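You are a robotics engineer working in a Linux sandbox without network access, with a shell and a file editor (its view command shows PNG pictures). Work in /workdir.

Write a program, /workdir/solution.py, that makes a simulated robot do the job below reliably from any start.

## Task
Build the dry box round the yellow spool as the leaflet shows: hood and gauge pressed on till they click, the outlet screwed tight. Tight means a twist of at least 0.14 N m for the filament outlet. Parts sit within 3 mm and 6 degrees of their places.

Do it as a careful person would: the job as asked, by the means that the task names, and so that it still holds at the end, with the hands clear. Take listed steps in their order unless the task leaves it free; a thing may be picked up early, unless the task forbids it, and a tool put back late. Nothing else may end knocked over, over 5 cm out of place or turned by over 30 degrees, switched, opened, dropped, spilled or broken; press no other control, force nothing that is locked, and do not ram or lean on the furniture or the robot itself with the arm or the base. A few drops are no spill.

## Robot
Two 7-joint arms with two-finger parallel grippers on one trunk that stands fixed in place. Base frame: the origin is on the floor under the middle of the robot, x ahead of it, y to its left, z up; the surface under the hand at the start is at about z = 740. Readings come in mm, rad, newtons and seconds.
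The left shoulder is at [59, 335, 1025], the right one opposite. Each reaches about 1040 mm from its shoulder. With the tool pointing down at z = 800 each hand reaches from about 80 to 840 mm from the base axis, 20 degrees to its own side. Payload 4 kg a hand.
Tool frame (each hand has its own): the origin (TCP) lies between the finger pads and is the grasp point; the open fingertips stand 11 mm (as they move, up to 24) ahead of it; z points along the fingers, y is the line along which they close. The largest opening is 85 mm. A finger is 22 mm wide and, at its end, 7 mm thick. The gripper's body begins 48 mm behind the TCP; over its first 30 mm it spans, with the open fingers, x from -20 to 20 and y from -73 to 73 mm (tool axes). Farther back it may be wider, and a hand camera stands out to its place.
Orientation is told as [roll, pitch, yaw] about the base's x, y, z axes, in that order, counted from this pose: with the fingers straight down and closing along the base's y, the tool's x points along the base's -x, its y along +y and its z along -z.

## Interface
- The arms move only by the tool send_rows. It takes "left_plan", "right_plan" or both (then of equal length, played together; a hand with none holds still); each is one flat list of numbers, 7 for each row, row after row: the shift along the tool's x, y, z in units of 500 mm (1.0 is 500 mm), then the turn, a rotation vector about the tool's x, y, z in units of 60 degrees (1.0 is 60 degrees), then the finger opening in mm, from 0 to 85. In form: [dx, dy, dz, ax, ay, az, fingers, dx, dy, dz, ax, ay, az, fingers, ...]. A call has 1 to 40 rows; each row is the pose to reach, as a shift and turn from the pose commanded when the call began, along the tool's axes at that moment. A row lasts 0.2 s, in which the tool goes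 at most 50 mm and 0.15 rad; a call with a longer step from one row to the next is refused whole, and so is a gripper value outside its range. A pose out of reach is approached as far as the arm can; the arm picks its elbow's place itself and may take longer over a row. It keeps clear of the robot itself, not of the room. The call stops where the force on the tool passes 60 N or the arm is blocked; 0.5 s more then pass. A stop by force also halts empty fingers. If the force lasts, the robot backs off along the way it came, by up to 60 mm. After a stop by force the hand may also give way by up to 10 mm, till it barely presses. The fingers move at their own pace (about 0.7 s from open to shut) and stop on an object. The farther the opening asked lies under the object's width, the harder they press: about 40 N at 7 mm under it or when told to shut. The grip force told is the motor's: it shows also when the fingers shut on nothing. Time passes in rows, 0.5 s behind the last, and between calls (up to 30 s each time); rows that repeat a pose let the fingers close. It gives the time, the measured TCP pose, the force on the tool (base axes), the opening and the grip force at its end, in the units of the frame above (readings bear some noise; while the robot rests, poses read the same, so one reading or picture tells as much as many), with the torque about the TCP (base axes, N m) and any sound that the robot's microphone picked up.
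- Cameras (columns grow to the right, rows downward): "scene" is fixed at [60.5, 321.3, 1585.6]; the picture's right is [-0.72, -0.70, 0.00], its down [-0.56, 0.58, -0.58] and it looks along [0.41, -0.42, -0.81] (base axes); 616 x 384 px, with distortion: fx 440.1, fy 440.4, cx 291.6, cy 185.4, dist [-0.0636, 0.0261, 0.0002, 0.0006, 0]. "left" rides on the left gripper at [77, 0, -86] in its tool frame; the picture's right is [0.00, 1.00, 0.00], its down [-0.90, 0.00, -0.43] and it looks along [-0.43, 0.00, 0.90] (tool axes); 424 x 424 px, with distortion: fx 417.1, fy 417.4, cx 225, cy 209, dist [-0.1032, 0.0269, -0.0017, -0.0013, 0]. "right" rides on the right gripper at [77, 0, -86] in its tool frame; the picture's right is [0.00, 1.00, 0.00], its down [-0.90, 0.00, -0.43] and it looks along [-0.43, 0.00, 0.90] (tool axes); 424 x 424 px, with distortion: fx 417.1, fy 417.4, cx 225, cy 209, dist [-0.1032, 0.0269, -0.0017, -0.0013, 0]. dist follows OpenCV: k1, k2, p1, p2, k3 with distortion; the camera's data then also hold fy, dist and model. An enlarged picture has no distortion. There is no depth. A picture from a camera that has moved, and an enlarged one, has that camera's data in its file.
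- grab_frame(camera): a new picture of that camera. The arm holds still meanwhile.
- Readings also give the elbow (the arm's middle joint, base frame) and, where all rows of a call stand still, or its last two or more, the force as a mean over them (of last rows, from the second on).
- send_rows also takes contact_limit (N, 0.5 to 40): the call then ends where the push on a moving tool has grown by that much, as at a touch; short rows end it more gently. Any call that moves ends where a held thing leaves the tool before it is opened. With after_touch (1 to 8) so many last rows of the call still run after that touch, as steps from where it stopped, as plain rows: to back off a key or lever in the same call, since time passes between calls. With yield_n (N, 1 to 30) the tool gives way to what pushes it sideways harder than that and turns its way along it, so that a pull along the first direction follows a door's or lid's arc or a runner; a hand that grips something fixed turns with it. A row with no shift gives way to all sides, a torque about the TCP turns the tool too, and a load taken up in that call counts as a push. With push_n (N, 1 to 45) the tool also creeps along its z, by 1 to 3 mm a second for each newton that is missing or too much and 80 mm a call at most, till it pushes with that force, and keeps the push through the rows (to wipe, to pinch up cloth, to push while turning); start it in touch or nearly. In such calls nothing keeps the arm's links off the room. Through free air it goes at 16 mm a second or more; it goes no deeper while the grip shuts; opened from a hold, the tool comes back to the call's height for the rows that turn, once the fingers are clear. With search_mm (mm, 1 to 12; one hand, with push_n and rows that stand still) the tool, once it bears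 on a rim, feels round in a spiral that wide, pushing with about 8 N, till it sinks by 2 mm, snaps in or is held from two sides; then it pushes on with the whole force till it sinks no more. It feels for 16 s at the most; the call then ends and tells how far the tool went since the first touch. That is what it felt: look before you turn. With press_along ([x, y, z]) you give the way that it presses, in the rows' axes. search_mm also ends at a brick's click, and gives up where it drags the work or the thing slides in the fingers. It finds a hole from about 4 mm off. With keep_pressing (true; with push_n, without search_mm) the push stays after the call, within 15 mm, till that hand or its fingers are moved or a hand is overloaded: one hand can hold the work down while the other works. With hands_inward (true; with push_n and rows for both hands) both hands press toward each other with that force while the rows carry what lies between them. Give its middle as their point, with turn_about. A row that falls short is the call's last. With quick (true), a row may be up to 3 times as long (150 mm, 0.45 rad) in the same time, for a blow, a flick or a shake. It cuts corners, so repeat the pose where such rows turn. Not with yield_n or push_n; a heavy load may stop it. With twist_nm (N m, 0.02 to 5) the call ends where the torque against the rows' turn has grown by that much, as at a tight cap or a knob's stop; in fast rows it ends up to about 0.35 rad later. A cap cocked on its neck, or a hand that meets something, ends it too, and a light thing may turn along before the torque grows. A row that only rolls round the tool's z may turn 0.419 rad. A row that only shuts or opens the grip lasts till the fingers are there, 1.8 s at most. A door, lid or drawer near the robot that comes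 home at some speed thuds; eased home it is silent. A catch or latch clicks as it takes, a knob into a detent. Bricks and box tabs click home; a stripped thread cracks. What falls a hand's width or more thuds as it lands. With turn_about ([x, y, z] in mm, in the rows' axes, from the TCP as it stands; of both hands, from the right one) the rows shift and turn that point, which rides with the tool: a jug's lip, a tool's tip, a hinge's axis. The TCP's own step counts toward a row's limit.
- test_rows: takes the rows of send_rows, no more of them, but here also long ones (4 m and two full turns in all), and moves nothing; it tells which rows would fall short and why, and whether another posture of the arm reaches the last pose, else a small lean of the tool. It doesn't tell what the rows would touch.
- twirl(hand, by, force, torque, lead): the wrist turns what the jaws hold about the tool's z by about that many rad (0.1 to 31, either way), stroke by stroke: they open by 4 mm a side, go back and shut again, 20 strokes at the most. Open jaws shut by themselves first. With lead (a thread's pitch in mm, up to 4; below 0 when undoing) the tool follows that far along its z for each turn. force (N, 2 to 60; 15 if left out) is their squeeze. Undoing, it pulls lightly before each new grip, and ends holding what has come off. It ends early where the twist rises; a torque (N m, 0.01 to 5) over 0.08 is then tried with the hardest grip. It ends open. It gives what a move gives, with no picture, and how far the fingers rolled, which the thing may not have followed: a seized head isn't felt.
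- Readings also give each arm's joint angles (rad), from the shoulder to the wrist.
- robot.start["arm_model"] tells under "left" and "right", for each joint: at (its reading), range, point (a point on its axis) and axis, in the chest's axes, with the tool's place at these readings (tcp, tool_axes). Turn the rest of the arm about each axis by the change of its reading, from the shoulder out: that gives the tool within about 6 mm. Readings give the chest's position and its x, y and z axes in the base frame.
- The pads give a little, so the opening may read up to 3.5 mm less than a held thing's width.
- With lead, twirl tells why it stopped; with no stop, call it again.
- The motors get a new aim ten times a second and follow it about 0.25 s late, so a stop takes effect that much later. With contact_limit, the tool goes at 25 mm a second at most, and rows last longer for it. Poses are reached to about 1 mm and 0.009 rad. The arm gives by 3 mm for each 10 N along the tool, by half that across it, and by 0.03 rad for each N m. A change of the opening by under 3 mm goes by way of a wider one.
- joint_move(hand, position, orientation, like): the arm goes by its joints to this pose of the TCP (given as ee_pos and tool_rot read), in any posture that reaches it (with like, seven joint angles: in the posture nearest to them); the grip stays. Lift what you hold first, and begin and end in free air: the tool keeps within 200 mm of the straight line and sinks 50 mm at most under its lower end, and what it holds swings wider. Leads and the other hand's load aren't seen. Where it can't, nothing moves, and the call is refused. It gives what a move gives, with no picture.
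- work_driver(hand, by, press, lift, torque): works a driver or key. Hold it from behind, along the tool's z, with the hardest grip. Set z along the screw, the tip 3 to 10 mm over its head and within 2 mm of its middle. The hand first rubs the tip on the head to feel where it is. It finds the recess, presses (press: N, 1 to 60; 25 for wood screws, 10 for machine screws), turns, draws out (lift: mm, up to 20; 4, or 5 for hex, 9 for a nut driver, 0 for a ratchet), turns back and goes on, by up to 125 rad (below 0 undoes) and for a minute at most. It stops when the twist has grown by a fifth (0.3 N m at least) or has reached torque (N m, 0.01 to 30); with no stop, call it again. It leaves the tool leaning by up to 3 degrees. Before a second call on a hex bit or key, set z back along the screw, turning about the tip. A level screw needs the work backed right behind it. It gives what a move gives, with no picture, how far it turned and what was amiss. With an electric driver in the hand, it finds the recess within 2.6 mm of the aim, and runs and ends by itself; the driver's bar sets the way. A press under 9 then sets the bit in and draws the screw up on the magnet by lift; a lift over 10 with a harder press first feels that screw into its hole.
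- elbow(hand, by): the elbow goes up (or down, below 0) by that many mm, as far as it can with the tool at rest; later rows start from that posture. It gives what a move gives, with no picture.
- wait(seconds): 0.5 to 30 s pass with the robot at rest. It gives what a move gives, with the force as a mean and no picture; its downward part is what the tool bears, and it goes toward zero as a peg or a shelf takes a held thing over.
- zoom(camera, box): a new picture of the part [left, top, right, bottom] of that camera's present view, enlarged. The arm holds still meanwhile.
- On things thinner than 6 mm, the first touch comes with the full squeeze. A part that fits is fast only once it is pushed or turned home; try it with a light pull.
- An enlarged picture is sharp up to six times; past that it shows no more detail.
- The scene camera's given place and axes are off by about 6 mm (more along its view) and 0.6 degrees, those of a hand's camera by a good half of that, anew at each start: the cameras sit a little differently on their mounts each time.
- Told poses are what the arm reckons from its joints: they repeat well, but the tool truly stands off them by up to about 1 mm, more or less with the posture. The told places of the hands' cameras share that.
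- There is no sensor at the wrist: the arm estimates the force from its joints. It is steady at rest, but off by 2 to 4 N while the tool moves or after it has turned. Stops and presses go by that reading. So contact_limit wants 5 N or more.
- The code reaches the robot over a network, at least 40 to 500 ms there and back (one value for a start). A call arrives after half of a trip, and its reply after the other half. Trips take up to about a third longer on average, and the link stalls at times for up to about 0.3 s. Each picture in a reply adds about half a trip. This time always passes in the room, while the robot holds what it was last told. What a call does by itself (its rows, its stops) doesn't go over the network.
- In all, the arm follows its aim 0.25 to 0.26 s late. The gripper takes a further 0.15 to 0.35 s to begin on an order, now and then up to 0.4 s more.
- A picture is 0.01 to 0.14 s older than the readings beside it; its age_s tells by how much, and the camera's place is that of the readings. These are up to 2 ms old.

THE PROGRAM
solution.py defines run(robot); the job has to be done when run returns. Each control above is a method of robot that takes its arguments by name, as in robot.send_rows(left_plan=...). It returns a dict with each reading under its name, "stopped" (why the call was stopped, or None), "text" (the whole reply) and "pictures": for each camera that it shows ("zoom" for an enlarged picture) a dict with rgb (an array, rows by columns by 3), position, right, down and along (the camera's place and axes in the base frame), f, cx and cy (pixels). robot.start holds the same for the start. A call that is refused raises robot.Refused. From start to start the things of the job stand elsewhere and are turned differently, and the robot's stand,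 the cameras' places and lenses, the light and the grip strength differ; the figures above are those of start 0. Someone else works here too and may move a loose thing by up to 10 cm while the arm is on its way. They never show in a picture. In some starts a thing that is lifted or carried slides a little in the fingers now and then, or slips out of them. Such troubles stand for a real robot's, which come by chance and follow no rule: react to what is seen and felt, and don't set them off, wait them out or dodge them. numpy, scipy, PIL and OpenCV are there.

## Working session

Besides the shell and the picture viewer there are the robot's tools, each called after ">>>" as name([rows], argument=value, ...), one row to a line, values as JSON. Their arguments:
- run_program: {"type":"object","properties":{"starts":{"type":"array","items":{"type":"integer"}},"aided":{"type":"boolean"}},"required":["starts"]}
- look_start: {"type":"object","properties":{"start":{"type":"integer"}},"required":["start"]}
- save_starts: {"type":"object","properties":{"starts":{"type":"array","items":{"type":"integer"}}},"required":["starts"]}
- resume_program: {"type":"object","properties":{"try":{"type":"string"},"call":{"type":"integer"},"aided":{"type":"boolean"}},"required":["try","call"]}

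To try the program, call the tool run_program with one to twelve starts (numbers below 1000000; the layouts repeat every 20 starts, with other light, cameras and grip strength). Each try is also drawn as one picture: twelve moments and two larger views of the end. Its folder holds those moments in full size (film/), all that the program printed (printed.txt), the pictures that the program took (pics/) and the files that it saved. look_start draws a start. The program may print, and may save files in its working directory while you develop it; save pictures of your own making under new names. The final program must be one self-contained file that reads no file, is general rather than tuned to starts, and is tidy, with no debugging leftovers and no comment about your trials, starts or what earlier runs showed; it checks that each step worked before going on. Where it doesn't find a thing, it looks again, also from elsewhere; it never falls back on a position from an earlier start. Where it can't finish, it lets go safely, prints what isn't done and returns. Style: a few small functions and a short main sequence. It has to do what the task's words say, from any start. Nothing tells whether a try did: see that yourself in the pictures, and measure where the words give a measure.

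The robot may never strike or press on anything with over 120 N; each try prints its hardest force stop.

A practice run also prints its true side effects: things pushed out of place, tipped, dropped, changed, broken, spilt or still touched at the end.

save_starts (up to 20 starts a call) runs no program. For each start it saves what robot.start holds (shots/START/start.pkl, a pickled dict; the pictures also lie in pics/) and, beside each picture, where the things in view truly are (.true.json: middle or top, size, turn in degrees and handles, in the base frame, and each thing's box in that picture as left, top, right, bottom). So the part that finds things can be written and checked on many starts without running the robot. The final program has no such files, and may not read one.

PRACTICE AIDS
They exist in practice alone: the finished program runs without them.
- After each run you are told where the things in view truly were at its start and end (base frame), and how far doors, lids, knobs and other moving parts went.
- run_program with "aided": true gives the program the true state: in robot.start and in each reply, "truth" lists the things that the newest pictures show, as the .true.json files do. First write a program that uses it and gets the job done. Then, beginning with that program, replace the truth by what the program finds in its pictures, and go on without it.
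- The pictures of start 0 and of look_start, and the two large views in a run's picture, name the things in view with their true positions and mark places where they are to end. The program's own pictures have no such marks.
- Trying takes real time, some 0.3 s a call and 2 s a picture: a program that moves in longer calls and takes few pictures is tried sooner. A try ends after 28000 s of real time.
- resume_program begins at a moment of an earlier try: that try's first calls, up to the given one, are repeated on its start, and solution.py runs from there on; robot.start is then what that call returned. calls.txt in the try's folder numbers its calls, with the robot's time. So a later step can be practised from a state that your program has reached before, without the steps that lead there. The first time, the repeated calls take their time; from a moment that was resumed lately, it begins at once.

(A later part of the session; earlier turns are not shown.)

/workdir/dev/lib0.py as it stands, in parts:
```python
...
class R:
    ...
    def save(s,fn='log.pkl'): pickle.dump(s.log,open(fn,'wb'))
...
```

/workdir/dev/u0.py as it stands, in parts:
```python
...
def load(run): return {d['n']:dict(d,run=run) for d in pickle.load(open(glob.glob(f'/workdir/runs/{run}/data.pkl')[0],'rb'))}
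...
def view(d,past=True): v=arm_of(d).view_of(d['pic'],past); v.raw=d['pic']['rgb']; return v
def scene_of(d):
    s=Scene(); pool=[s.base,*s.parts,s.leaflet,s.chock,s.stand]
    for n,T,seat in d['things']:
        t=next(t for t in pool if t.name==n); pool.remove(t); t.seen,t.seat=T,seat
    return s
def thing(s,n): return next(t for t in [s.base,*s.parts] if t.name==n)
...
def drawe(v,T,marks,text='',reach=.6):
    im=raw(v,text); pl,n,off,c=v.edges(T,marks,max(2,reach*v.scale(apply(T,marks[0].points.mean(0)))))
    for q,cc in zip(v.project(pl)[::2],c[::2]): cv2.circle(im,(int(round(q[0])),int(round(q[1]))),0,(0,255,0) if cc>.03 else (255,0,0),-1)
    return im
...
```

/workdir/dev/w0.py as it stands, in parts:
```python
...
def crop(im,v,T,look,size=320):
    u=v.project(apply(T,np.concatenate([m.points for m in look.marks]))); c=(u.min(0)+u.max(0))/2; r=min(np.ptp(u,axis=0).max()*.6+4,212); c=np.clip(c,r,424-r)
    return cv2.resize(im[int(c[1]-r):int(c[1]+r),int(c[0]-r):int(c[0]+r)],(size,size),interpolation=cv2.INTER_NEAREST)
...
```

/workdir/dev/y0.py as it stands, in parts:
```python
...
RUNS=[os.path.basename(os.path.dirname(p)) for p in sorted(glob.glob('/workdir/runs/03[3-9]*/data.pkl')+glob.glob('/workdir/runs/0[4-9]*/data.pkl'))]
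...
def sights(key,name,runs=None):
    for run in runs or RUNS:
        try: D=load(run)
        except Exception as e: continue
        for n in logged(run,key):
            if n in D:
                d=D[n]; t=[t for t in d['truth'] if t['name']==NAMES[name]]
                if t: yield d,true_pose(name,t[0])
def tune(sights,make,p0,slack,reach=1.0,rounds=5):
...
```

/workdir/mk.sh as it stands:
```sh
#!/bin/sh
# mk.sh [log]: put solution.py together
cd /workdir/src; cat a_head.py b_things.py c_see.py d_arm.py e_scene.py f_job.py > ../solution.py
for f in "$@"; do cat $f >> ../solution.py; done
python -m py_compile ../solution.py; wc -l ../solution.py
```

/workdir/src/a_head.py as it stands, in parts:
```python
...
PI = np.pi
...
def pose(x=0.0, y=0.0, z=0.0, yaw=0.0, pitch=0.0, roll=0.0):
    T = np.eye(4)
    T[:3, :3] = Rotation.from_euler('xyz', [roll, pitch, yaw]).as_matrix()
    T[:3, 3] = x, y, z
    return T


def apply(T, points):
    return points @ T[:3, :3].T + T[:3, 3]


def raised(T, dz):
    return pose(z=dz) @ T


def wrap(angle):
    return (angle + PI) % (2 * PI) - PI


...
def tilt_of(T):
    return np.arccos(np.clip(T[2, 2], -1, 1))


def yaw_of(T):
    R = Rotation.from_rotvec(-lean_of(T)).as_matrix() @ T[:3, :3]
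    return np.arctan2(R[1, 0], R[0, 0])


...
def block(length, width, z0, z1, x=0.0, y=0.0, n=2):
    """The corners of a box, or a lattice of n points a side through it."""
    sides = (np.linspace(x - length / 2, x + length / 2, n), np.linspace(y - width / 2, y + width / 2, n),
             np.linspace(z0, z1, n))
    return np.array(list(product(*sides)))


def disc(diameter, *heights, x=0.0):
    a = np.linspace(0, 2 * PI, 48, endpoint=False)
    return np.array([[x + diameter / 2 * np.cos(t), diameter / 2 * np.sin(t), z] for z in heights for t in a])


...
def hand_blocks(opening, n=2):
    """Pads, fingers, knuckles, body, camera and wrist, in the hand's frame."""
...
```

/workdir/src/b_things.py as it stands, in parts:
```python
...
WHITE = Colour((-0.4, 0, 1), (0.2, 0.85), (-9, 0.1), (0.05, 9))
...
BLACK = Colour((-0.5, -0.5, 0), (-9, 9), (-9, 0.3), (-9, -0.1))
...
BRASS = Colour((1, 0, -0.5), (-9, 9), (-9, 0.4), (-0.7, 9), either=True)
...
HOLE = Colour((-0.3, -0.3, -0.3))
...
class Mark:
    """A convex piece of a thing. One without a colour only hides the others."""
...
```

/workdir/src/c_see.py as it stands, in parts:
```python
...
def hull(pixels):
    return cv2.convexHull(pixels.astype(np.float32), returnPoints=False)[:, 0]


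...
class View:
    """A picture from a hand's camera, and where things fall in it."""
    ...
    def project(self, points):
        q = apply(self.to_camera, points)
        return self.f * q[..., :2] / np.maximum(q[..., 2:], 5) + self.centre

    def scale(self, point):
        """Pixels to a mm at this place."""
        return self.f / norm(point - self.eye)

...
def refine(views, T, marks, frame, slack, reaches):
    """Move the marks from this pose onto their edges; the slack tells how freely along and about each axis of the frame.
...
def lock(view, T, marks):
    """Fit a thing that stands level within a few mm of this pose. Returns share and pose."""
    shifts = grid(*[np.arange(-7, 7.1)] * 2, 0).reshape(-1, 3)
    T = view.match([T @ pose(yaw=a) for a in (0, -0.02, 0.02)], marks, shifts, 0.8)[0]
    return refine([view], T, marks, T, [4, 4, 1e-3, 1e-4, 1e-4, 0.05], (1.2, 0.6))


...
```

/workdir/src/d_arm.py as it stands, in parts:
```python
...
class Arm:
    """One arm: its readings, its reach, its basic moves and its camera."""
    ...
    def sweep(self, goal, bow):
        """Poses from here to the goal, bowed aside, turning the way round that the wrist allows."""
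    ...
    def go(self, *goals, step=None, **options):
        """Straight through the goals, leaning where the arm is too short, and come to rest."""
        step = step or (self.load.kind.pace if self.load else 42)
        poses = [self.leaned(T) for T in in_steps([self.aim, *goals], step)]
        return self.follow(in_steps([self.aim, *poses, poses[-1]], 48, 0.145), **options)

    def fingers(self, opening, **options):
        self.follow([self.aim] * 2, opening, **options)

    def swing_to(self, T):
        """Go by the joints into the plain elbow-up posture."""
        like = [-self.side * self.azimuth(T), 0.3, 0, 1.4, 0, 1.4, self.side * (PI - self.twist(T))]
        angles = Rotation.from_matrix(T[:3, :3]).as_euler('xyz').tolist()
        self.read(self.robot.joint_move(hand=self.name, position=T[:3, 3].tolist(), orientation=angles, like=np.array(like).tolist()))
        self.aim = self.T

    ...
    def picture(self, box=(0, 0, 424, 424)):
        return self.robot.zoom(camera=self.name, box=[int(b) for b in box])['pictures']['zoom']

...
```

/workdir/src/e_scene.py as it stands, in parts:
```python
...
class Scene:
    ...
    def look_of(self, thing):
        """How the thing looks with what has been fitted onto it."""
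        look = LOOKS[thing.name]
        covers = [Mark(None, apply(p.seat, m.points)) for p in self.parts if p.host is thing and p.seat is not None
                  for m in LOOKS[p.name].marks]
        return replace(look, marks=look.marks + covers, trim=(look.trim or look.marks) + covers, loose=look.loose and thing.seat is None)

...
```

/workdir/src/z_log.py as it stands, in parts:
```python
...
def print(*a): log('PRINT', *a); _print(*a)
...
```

View /tmp/m.png

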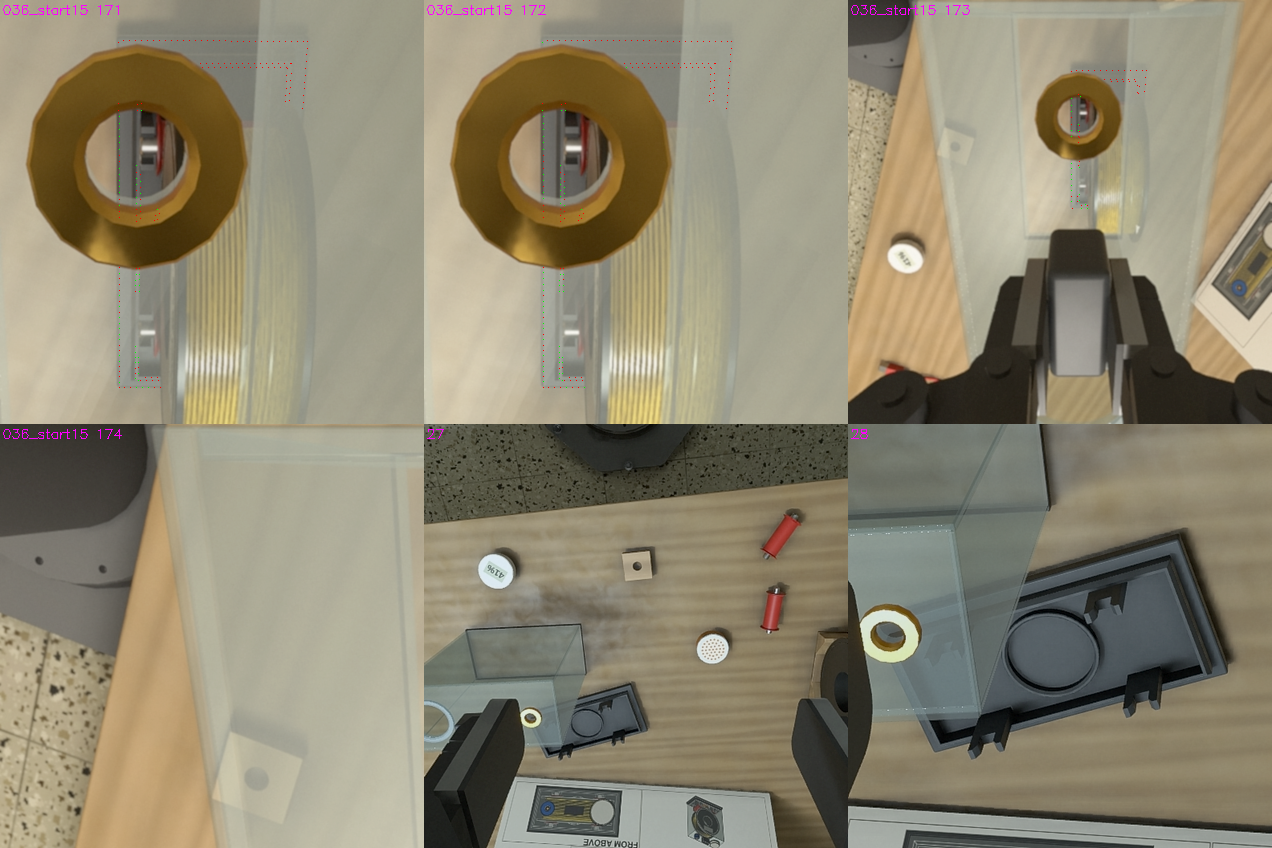

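```bash
cd /workdir; python -c "
from PIL import Image
a=Image.open('runs/036_start15/film/10_565s.png'); print(a.size); w,h=a.size
b=Image.open('runs/036_start15/film/04_107s.png'); c=Image.open('runs/036_start15/film/03_84s.png')
o=Image.new('RGB',(1260,600))
o.paste(a.crop((int(w*.42),int(h*.15),int(w*.78),int(h*.15)+int(w*.36*600/420))).resize((420,600),Image.LANCZOS),(0,0))
o.paste(b.crop((int(w*.35),int(h*0),int(w*.71),int(w*.36*600/420))).resize((420,600),Image.LANCZOS),(420,0))
o.paste(c.crop((int(w*.35),int(h*0.1),int(w*.71),int(h*.1+w*.36*600/420))).resize((420,600),Image.LANCZOS),(840,0))
o.save('/tmp/m.png')"
```

```text
(640, 400)
```

View /tmp/m.png

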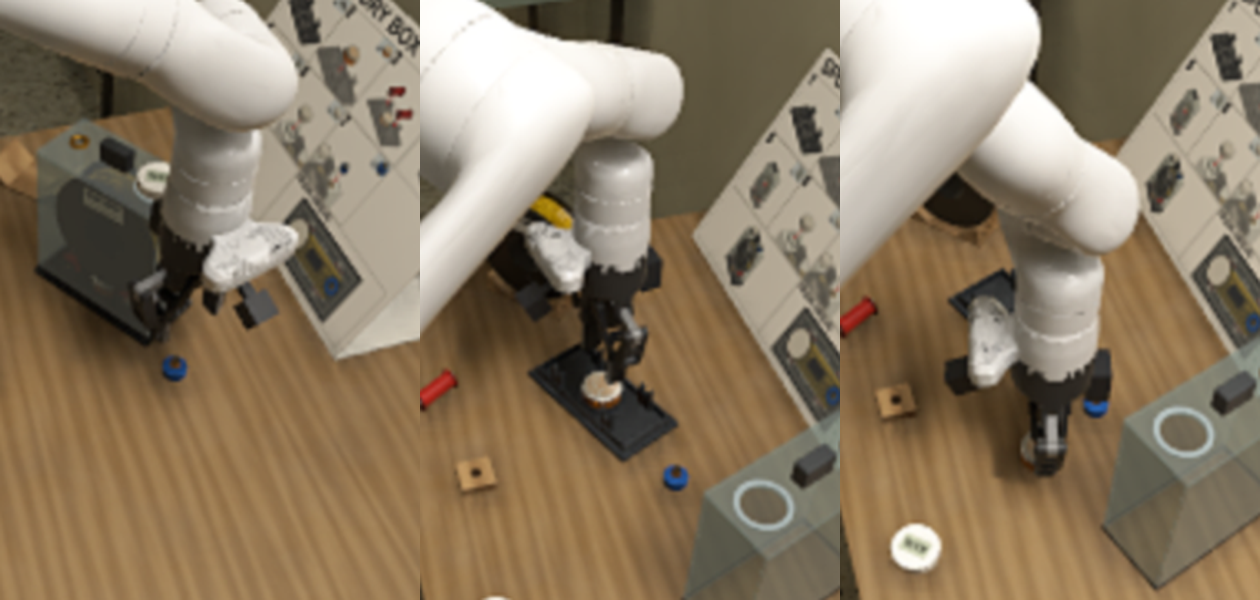

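```bash
cd /workdir; cat > src/z_shape.py <<'E'


def run(robot):
    import pickle
    r, l = Arm(robot, 'right'), Arm(robot, 'left')
    r.swing_to(pose(480, -180, 980, 0))
    l.go(raised(l.aim, 100))
    l.go(pose(480, 270, 1050, -PI / 2), pose(480, 270, 1030, -PI / 2, -1.1))
    out = []
    for yaw, w in ((-PI, 85), (-PI / 2, 85), (-PI / 2, 30), (0, 85)):
        r.go(*r.sweep(pose(480, -180, 980, yaw), np.zeros(3)), opening=w)
        r.fingers(w)
        out.append((r.T, r.width, l.T, l.picture()))
    pickle.dump(out, open('shape.pkl', 'wb'))
E
./mk.sh z_shape.py
```

```text
1213 ../solution.py
```

>>> run_program(starts=[6], aided=true)

```text
start 6: the program ran to its end; ended at 32 s after 15 calls; force stops 0; side effects: none; picture: runs/037_start6/film.png
truly, at the start (base frame, mm): dry box base middle [504.0, 13.0, 760.0], turned -71.0 degrees; spool roller middle [387.0, 232.0, 753.0], turned -67.0 degrees; spool roller middle [314.0, 307.0, 753.0], turned -111.0 degrees; desiccant pod middle [379.0, 90.0, 749.0], turned 29.0 degrees; small filament spool middle [515.0, 300.0, 817.0], turned -47.0 degrees; dry box hood middle [366.0, -137.0, 840.0], turned -93.0 degrees; humidity gauge middle [274.0, -70.0, 749.0], turned 150.0 degrees; filament outlet middle [453.0, -189.0, 754.0], turned -57.0 degrees; spool chock middle [515.0, 300.0, 753.0], turned -47.0 degrees; outlet stand middle [275.0, 20.0, 747.0], turned -90.0 degrees; dry box leaflet middle [748.0, 134.0, 873.0], turned -96.0 degrees; red motor lead middle [399.0, -400.0, 743.0]
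truly, at the end (base frame, mm): dry box base middle [504.0, 13.0, 760.0], turned -71.0 degrees; spool roller middle [387.0, 232.0, 753.0], turned -67.0 degrees; spool roller middle [314.0, 307.0, 753.0], turned -111.0 degrees; desiccant pod middle [379.0, 90.0, 749.0], turned 29.0 degrees; small filament spool middle [515.0, 300.0, 817.0], turned -47.0 degrees; dry box hood middle [366.0, -137.0, 840.0], turned -93.0 degrees; humidity gauge middle [274.0, -70.0, 749.0], turned 150.0 degrees; filament outlet middle [453.0, -189.0, 754.0], turned -57.0 degrees; spool chock middle [515.0, 300.0, 753.0], turned -47.0 degrees; red motor lead middle [399.0, -400.0, 743.0]; dry box leaflet middle [748.0, 134.0, 873.0], turned -96.0 degrees; red plug middle [275.0, -374.0, 746.0], turned 90.0 degrees; outlet stand middle [275.0, 20.0, 747.0], turned -90.0 degrees; red plug middle [275.0, -426.0, 746.0], turned 90.0 degrees
```

```bash
cd /workdir/dev; cat > y11.py <<'E'
from y0 import *
M=[d['mount'] for d in load('036_start6').values() if d['hand']=='left'][-1]
ims=[]
for R,w,L,p in pickle.load(open('/workdir/runs/037_start6/shape.pkl','rb')):
    v=View(p,L,M,np.full(3,150.)); im=cv2.resize(np.clip(255*(p['rgb']/255)**.6,0,255).astype(np.uint8),None,fx=1.5,fy=1.5,interpolation=cv2.INTER_CUBIC)
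    for b in hand_blocks(w):
        u=(v.project(apply(R,b))+.5)*1.5-.5; cv2.polylines(im,[np.round(u[hull(u)]).astype(np.int32)],True,(0,255,0))
    ims.append(im)
save('/tmp/m.png',ims,2)
E
python y11.py
```

```text
(no output)
```

View /tmp/m.png

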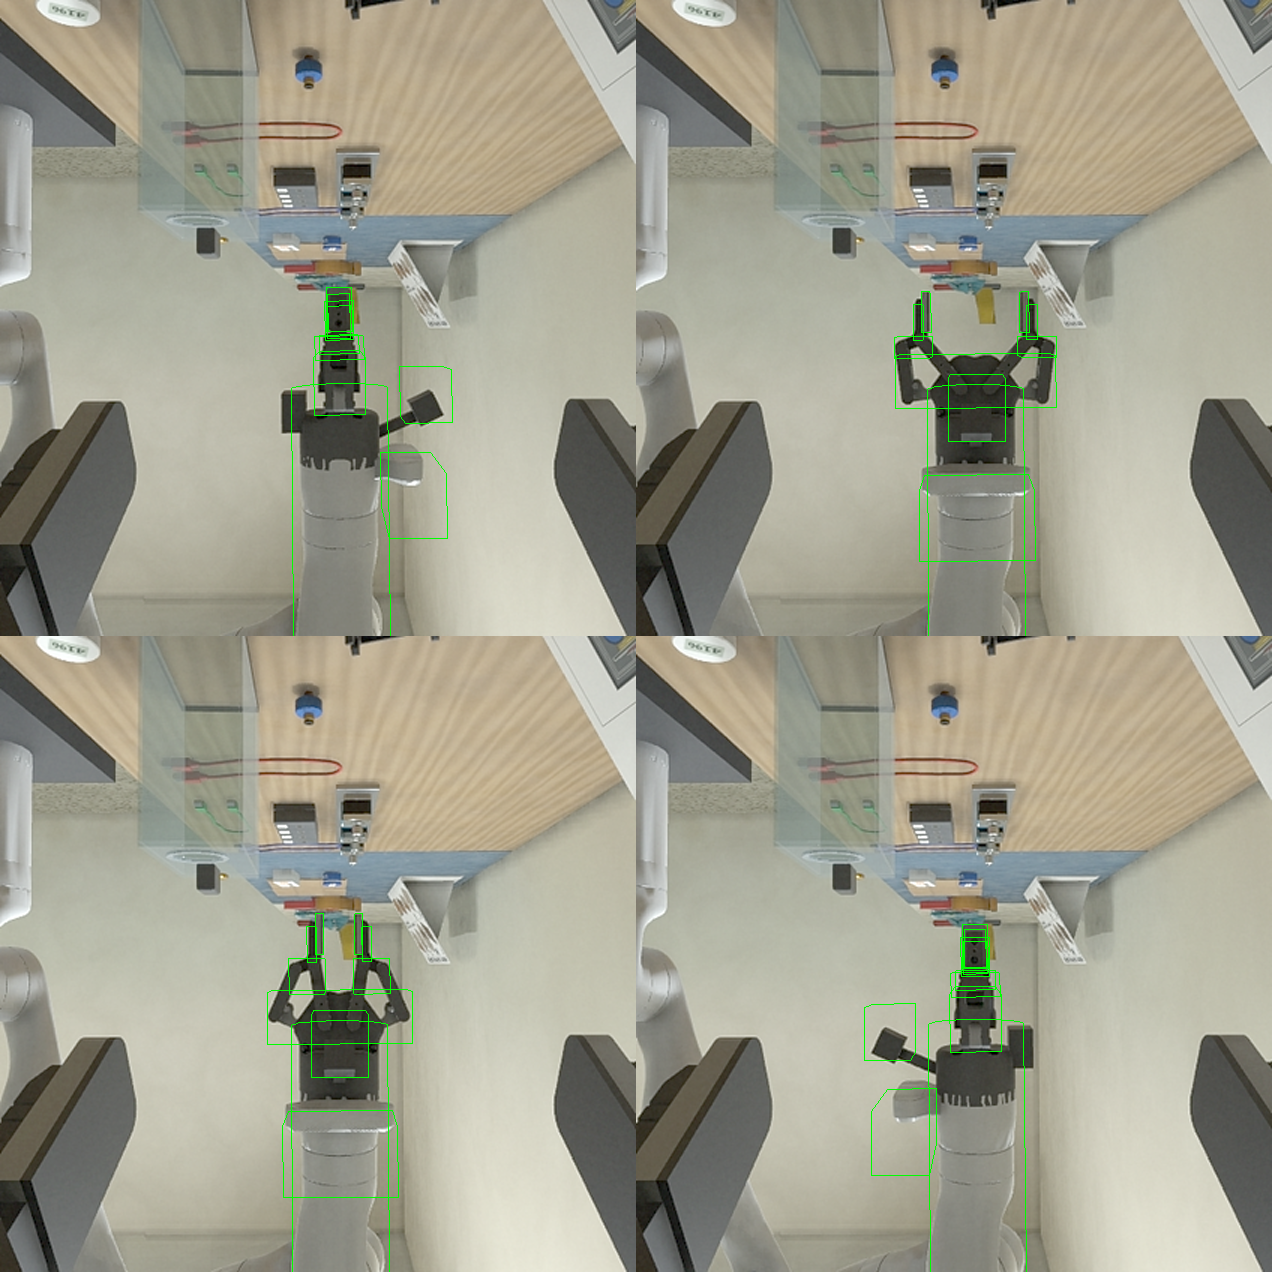

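```bash
cd /workdir; sed -n '/SURVEY done/,$p' runs/036_start16/log.txt | cut -c1-150 | head -20; sed -n '/PICK outlet/,$p' runs/036_start8/log.txt | cut -c1-150 | head -24; grep -E "base|hood" runs/036_start8/log.txt | sed -n '/PICK hood/,$p' | cut -c1-130 | head -34
```

```text
  45   61.2 SURVEY done
  48   74.1    examine pod 0.98 [275  -4 749] yaw -1 tilt 0 ERR [ 0.4 -0.1  0. ]  truetilt 0
  50   76.0    examine pod 0.99 [276  -3 749] yaw -1 tilt 0 ERR [0.6 0.5 0. ]  truetilt 0
  50   76.0 PICK pod left [276.  -3. 770.] twist 2.29 lean 0.0 cost 2 True
  55   83.2    grip 0.88 [ -0.   -0.  -30.3] lean [0. 0.] w 43.6  [0.  0.1 0.1]  truetilt 0
  56   87.9        send_rows ['stopped in row 16 (left hand): the held thing left the tool; the commanded pose is now the measured one'] [420.0, 9.8, 
  56   87.9 PRINT Trouble with the pod: stopped in row 16 (left hand): the held thing left the tool
  63   99.6    examine pod 0.92 [422  10 749] yaw -0 tilt 0 ERR [  2.3  -1.  -10. ]  truetilt 0
  63   99.6 SURVEY done
  63   99.6 PRINT Trouble with the pod: no hand can take it
  66  104.7    examine pod 0.92 [422  10 749] yaw -1 tilt 0 ERR [  2.3  -1.1 -10. ]  truetilt 0
  66  104.7 SURVEY done
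  66  104.7 PRINT Trouble with the pod: no hand can take it
  69  109.9    examine pod 0.93 [422  10 749] yaw -0 tilt 0 ERR [  2.2  -1.  -10. ]  truetilt 0
  69  109.9 SURVEY done
  69  109.9 PRINT Trouble with the pod: no hand can take it
  72  115.1    examine pod 0.93 [422  10 749] yaw -0 tilt 0 ERR [  2.2  -1.  -10. ]  truetilt 0
  72  115.1 SURVEY done
  72  115.1 PRINT Trouble with the pod: no hand can take it
  75  120.5    examine pod 0.93 [422  10 749] yaw -0 tilt 0 ERR [  2.2  -1.2 -10. ]  truetilt 0
 389  662.9 PICK outlet left [716. 139. 772.] twist 1.62 lean 0.0 cost 38 True
 394  670.1    grip 0.70 [  0.7   0.  -33.2] lean [-0.1  0. ] w 25.9  [-0.3  0.6 -1.1]  truetilt 1
 395  673.4        send_rows ['stopped in row 10 (left hand): the held thing left the tool; the commanded pose is now the measured one'] [691.3, 110.5
 395  673.4 PRINT Trouble with the outlet: stopped in row 10 (left hand): the held thing left the tool
 401  681.5    examine outlet 0.74 [680 106 756] yaw -53 tilt 80 ERR [-0.3 -0.9  3.1]  truetilt 90
 405  693.6    examine outlet 0.80 [679 108 753] yaw -62 tilt 90 ERR [-1.2  0.6  0.1]  truetilt 90
 405  693.6 SURVEY done
 405  693.6 PRINT Trouble with the outlet: no hand can take it
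 408  697.6    examine outlet 0.82 [679 108 752] yaw -61 tilt 89 ERR [-0.5  0.6 -1.1]  truetilt 90
 408  697.6 SURVEY done
 408  697.6 PRINT Trouble with the outlet: no hand can take it
 411  701.7    examine outlet 0.82 [679 107 753] yaw -62 tilt 90 ERR [-1.4  0.3  0.1]  truetilt 90
 411  701.7 SURVEY done
 411  701.7 PRINT Trouble with the outlet: no hand can take it
 414  705.7    examine outlet 0.82 [679 107 753] yaw -60 tilt 90 ERR [-1.4  0.5  0.1]  truetilt 90
 414  705.7 SURVEY done
 414  705.7 PRINT Trouble with the outlet: no hand can take it
 417  709.8    examine outlet 0.82 [679 107 753] yaw -62 tilt 90 ERR [-1.   0.2  0.1]  truetilt 90
 417  709.8 SURVEY done
 417  709.8 PRINT Trouble with the outlet: no hand can take it
 420  713.9    examine outlet 0.83 [680 107 752] yaw -61 tilt 90 ERR [-0.4  0.4 -0.8]  truetilt 90
 420  713.9 SURVEY done
 420  713.9 PRINT Trouble with the outlet: no hand can take it
 420  713.9 PRINT Not done: the outlet could not be fitted. Still to fit: outlet
 204  347.4 PICK hood right [ 640. -291.  943.] twist 3.35 lean 0.0 cost 87 True
 212  363.7    track base False 0.29 [589   0 760] yaw 107 tilt 0 ERR [-0.   0.6 -0.1] -0.3 truetilt 0
 213  363.7    examine base 0.01 [588  -1 760] yaw 107 tilt 0 ERR [ 0.2 -0.6 -0. ] -0.4 truetilt 0
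 217  370.3    track base False 0.22 [588   0 760] yaw 107 tilt 0 ERR [-0.2  0.5 -0. ] -0.4 truetilt 0
 218  370.3    examine base 0.21 [615  58 760] yaw 17 tilt 0 ERR [26.8 58.3 -0. ] 89.5 truetilt 0
 220  370.3    examine base 0.55 [305  47 760] yaw 90 tilt 0 ERR [-283.1   47.2    0. ] -16.9 truetilt 0
 223  378.1    track base False 0.06 [301  40 760] yaw 91 tilt 0 ERR [ -40.9 -286.9   -0.5] -15.6 truetilt 0
 224  378.1    examine base 0.17 [207  29 760] yaw 23 tilt 0 ERR [-380.8   29.3   -0. ] -84.3 truetilt 0
 228  383.6    track base False 0.04 [304  47 760] yaw 90 tilt 0 ERR [ -47.4 -283.9   -0.5] -17.0 truetilt 0
 229  383.6    examine base 0.35 [304 138 760] yaw 90 tilt 0 ERR [-283.6  137.6   -0. ] -16.8 truetilt 0
 231  383.6    examine base 0.49 [587   1 760] yaw 107 tilt 0 ERR [-1.4  1.5 -0. ] -0.5 truetilt 0
 232  383.6    examine base 0.62 [131 116 760] yaw 90 tilt 0 ERR [-456.7  116.3    0. ] -17.0 truetilt 0
 233  383.6    examine base 0.47 [ 305 -370  760] yaw 90 tilt 0 ERR [-283.5 -370.     0. ] -17.0 truetilt 0
 236  393.6    track base False 0.03 [131 118 760] yaw 90 tilt 0 ERR [-122.5 -456.3   -3.9] -17.1 truetilt 0
 237  393.6    examine base 0.12 [195  85 760] yaw 143 tilt 0 ERR [-392.7   85.2   -0. ] 35.6 truetilt 0
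 243  409.1   LOWER hood False proud 2.9 F 1.21 lag [-0.1  0.   2.2] stretch 487
 251  424.4    examine base 0.90 [587  -1 760] yaw 107 tilt 0 ERR [-1.  -0.6  0. ] -0.4 truetilt 0
 251  424.4 PRINT Trouble with the hood: the base was not where it had been
 254  436.4    examine hood 0.89 [ 469 -241  840] yaw 30 tilt 0 ERR [ 0.1 -0.6 -0. ] 0.4 truetilt 0
 256  437.9    examine hood 0.89 [ 469 -240  840] yaw 30 tilt 0 ERR [-0.4 -0.3  0. ] 0.4 truetilt 0
 256  437.9 PICK hood right [ 472. -238.  943.] twist 3.45 lean 0.0 cost 86 True
 264  453.6    track base True 0.33 [588   0 760] yaw 107 tilt 0 ERR [ 0.   0.5 -0. ] -0.4 truetilt 0
 271  468.2   LOWER hood False proud 12.8 F 2.49 lag [0.3 0.3 4. ] stretch 673
 275  473.7    track base False 0.32 [589   0 760] yaw 107 tilt 0 ERR [ 0.   0.6 -0.1] -0.4 truetilt 0
 276  473.7    examine base 0.03 [589   0 760] yaw 106 tilt 0 ERR [ 0.8 -0.4 -0. ] -0.5 truetilt 0
 280  478.5    track base False 0.27 [588   0 760] yaw 107 tilt 0 ERR [-0.2  0.4 -0. ] -0.3 truetilt 0
 281  478.5    examine base 0.27 [576  40 760] yaw 107 tilt 0 ERR [-12.   40.2   0. ] -0.4 truetilt 0
 283  478.5    examine base 0.58 [305  65 760] yaw 90 tilt 0 ERR [-283.2   65.3    0. ] -16.9 truetilt 0
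 286  486.9    track base False 0.04 [299  72 760] yaw 89 tilt 0 ERR [ -72.7 -289.1    3.3] -18.1 truetilt 0
 287  486.9    examine base 0.15 [321 111 760] yaw 44 tilt 0 ERR [-267.5  111.5    0. ] -62.9 truetilt 0
 291  491.8    track base False 0.03 [304  71 760] yaw 90 tilt 0 ERR [ -69.6 -284.3    3.3] -17.0 truetilt 0
 292  491.8    examine base 0.33 [304 141 760] yaw 90 tilt 0 ERR [-283.8  141.4    0. ] -16.9 truetilt 0
 294  491.8    examine base 0.47 [587   1 760] yaw 106 tilt 0 ERR [-1.4  1.4 -0. ] -0.5 truetilt 0
 295  491.8    examine base 0.63 [134 124 760] yaw 89 tilt 0 ERR [-454.4  123.7    0. ] -18.0 truetilt 0
```

```bash
cd /workdir; awk '$1>=256 && $1<=345' runs/036_start8/log.txt | grep -E "grip|LOWER|PICK|PRINT" | cut -c1-130; grep -h LOWER runs/036_*/log.txt | awk '{print $4,$5,$7,$9}' | sort | awk '{k=$1" "$2; a[k]=a[k]" "$3"/"int($4)} END{for(k in a) print k, a[k]}'; grep -h SITS runs/036_*/log.txt | awk '{print $4,$5,$6}' | sort | awk '{k=$1" "$2; a[k]=a[k]" "$3} END{for(k in a) print k, a[k]}'
```

```text
 256  437.9 PICK hood right [ 472. -238.  943.] twist 3.45 lean 0.0 cost 86 True
 261  445.1    grip 0.60 [  -3.3   -0.1 -200.8] lean [-0.1  2. ] w 15.9  [-3.2  0.2  1.5] 0.5 truetilt 0
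 263  453.6    grip 0.67 [  -3.3   -0.3 -200.9] lean [-0.1  2. ] w 15.9  [-3.  -0.5  1.1] 0.6 truetilt 5
 267  462.2    grip 0.47 [  -3.3   -0.2 -200.9] lean [-0.1  2. ] w 15.9  [-3.3 -0.   0.9] 0.5 truetilt 2
 271  468.2   LOWER hood False proud 12.8 F 2.49 lag [0.3 0.3 4. ] stretch 673
 274  473.7    grip 0.59 [  -3.3   -0.4 -201. ] lean [-0.2  2. ] w 15.9  [-3.2  0.6  1.2] -0.3 truetilt 5
 279  478.5    grip 0.60 [  -3.2   -0.7 -201. ] lean [-0.3  1.9] w 15.9  [-3.2  0.1  1.1] -0.3 truetilt 2
 285  486.9    grip 0.50 [  -3.1   -0.9 -201. ] lean [-0.3  1.9] w 15.9  [-2.2 -0.7  1.3] 0.2 truetilt 2
 290  491.8    grip 0.50 [  -3.1   -1.1 -201. ] lean [-0.4  1.9] w 15.9  [-2.8 -0.6  1.2] -0.2 truetilt 2
 298  500.2    grip 0.50 [  -3.    -0.9 -201.1] lean [-0.3  1.9] w 15.9  [-2.3  0.1  1.4] 0.2 truetilt 2
 304  512.9    grip 0.79 [  -2.9   -1.  -201.1] lean [-0.3  1.9] w 15.9  [-3.3 -0.8  1.2] 0.1 truetilt 2
 307  517.2   LOWER hood False proud 3.1 F 4.17 lag [-0.2 -0.6  2.5] stretch 488
 315  532.5 PRINT Trouble with the hood: the base was not where it had been
 320  545.9 PICK hood right [ 469. -240.  943.] twist 3.45 lean 0.0 cost 86 True
 325  552.9    grip 0.59 [   3.5   -0.3 -201.4] lean [-0.  0.] w 15.9  [-0.3 -0.6  1.4] -0.6 truetilt 0
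 327  561.8    grip 0.59 [   3.4   -0.2 -201.3] lean [0.  0.1] w 15.9  [-0.4  0.3  1.7] -0.2 truetilt 5
 331  570.5    grip 0.53 [   3.1   -0.2 -201.4] lean [0.  0.1] w 15.9  [-0.6  0.5  1.2] -0.3 truetilt 0
 340  583.5   LOWER hood True proud 1.5 F 6.44 lag [-0.5 -0.2  5. ] stretch 667
outlet True  -0.0/6 -0.2/8 -0.4/3 -0.4/5 0.2/4 0.3/6
hood False  12.8/2 2.0/24 2.9/1 3.1/4 4.9/12 9.2/2
hood True  0.2/6 0.2/9 0.3/4 0.3/5 0.5/1 0.6/3 1.2/3 1.3/2 1.5/6
spool True  -0.3/2 -0.3/3 -0.5/2 -0.6/10 -0.6/5 -0.7/2 0.1/2 1.5/6
pod True  -0.0/6 -0.0/7 -0.1/5 -0.1/6 -0.1/7 -0.2/5 -0.2/5 -0.2/7 -0.6/7 -1.5/7 0.1/7 0.2/7 0.4/6
gauge True  -0.6/0 -0.6/2 -0.6/2 -1.0/5 -1.3/3 0.3/4 0.4/4
roller True  -0.1/4 -0.2/2 -0.6/7 -1.4/6 0.1/5 0.1/9 0.2/10 0.2/6 0.2/7 0.3/4 0.3/7 0.4/6 0.4/8 0.4/8 0.5/4 0.9/3 1.2/9
spool True  0.73 0.75 0.76 0.79 0.79 0.83 0.85 0.85
pod True  0.85 0.89 0.90 0.95 0.95 0.96 0.97 0.97
roller True  0.90 0.90 0.90 0.90 0.90 0.90 0.90 0.90 0.90 0.90 0.90 0.90 0.91 0.91 0.91 0.92
```

```bash
cd /workdir/dev; cat > y12.py <<'E'
from y0 import *
import collections
S=[]; cnt=collections.Counter()
runs=[r for r in RUNS if r[:3] in('035','036') and r!='036_start4']
for key in ('track hood','examine hood',' grip '):
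  for d,X in sights(key,'hood',runs):
    s=scene_of(d); h=thing(s,'hood'); cov=s.look_of(h).marks[5:]
    if key==' grip ':
        if d['load']!='hood' or tilt_of(d['T'])>.01: continue
        v=view(d,False); T=v.hand@d['grip']; k=(d['run'],abs(yaw_of(d['grip']))>1); T=pose(*T[:3,3],yaw_of(T)) if tilt_of(T)<.02 else None
    else: v=view(d); T=h.T; k=(d['run'],key)
    if T is None or v.scale(apply(X,np.array([0,0,178])))<1.9: continue
    if abs(wrap(yaw_of(X)-yaw_of(T)))>1: X=X@pose(yaw=PI)
    sh,T=lock(v,X,s.look_of(h).marks); cnt[k]+=1
    if sh>.25 and cnt[k]<=(4 if k[1] is True else 1): S.append((v,T,cov,d['run'],d['n'],X,k[1]))
print(len(S))
def make(p):
    do,di,zr,xb,db,dh,zb,xh,lh,wh,zh,z0=p
    return [Mark(WHITE, disc(do, z0, zr, x=-50)), Mark(HOLE, disc(di, zr, x=-50)), Mark(BRASS, disc(db, z0, zb, x=xb)), Mark(HOLE,disc(dh,zb,x=xb)), Mark(BLACK, np.r_[block(lh,wh,z0,zh-1.1,xh),block(lh-2.4,wh-2.4,zh,zh,xh)])]
p,Ts=tune([s[:3] for s in S],make,[49,38.4,177.3,54.2,21.3,12.3,179.6,4.3,35.2,15.6,199.1,176],[8,8,.3,1e-4,1e-4,.2],reach=1,rounds=8)
R=collections.defaultdict(list)
for s,T in zip(S,Ts):
    sh,T=refine([s[0]],T,make(p)+s[2],T,[4,4,3,1e-4,1e-4,.05],(1.2,.6)); R[s[6]].append([sh,*(T-s[5])[:3,3]@s[0].hand[:3,:3]])
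for k,r in R.items(): print(k,len(r),np.mean(r,0),np.std(r,0))
ims=[drawe(s[0],T,make(p),f'{s[3]} {s[4]}') for s,T in zip(S,Ts) if s[6] is True][::3][:3]+[drawe(s[0],T,make(p),f'{s[3]} {s[4]}') for s,T in zip(S,Ts) if s[6] is False][:3]
save('/tmp/m.png',ims,3)
E
sed -i 's/k\[1\] is True/k[1] == True/; s/s\[6\] is True/s[6] == True/; s/s\[6\] is False/s[6] == False/' y12.py; python y12.py
```

```text
33
[ 48.98  38.44 177.46  54.07  21.37  12.31 179.67   4.25  35.09  15.59 199.25 176.31] +- [0.03 0.02 0.07 0.05 0.03 0.04 0.07 0.04 0.07 0.03 0.08 0.09] median res 0.092
[ 48.98  38.46 177.49  54.03  21.42  12.33 179.67   4.21  35.06  15.58 199.32 176.44] +- [0.03 0.02 0.07 0.05 0.03 0.04 0.07 0.03 0.07 0.03 0.08 0.09] median res 0.087
[ 48.98  38.46 177.5   54.01  21.45  12.32 179.67   4.18  35.06  15.58 199.37 176.51] +- [0.03 0.02 0.07 0.05 0.03 0.04 0.07 0.03 0.07 0.03 0.08 0.09] median res 0.087
[ 48.98  38.47 177.49  54.01  21.46  12.32 179.67   4.15  35.01  15.57 199.46 176.54] +- [0.03 0.02 0.07 0.05 0.03 0.04 0.07 0.03 0.07 0.03 0.08 0.09] median res 0.088
[ 48.98  38.47 177.51  54.01  21.46  12.32 179.68   4.14  34.98  15.57 199.52 176.57] +- [0.03 0.02 0.07 0.05 0.03 0.04 0.07 0.03 0.07 0.03 0.08 0.09] median res 0.088
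[ 48.97  38.46 177.52  54.    21.46  12.31 179.69   4.12  34.97  15.56 199.58 176.61] +- [0.03 0.02 0.07 0.05 0.03 0.04 0.07 0.03 0.07 0.03 0.08 0.09] median res 0.088
[ 48.97  38.46 177.54  53.99  21.46  12.31 179.72   4.11  34.98  15.56 199.61 176.64] +- [0.03 0.02 0.07 0.05 0.03 0.04 0.07 0.03 0.07 0.03 0.08 0.09] median res 0.088
[ 48.97  38.46 177.56  53.97  21.45  12.3  179.75   4.09  34.98  15.56 199.64 176.68] +- [0.03 0.02 0.07 0.05 0.03 0.04 0.07 0.03 0.07 0.03 0.08 0.09] median res 0.088
track hood 10 [ 0.61  0.12 -0.12  0.41] [0.08 0.7  0.47 0.57]
examine hood 10 [ 0.67  0.18 -0.12 -0.14] [0.12 0.49 0.33 0.39]
False 9 [ 0.75  0.07 -0.18  0.16] [0.04 0.47 0.47 0.57]
True 4 [ 0.48 -0.05 -0.01  0.16] [0.05 0.64 0.68 0.72]
```

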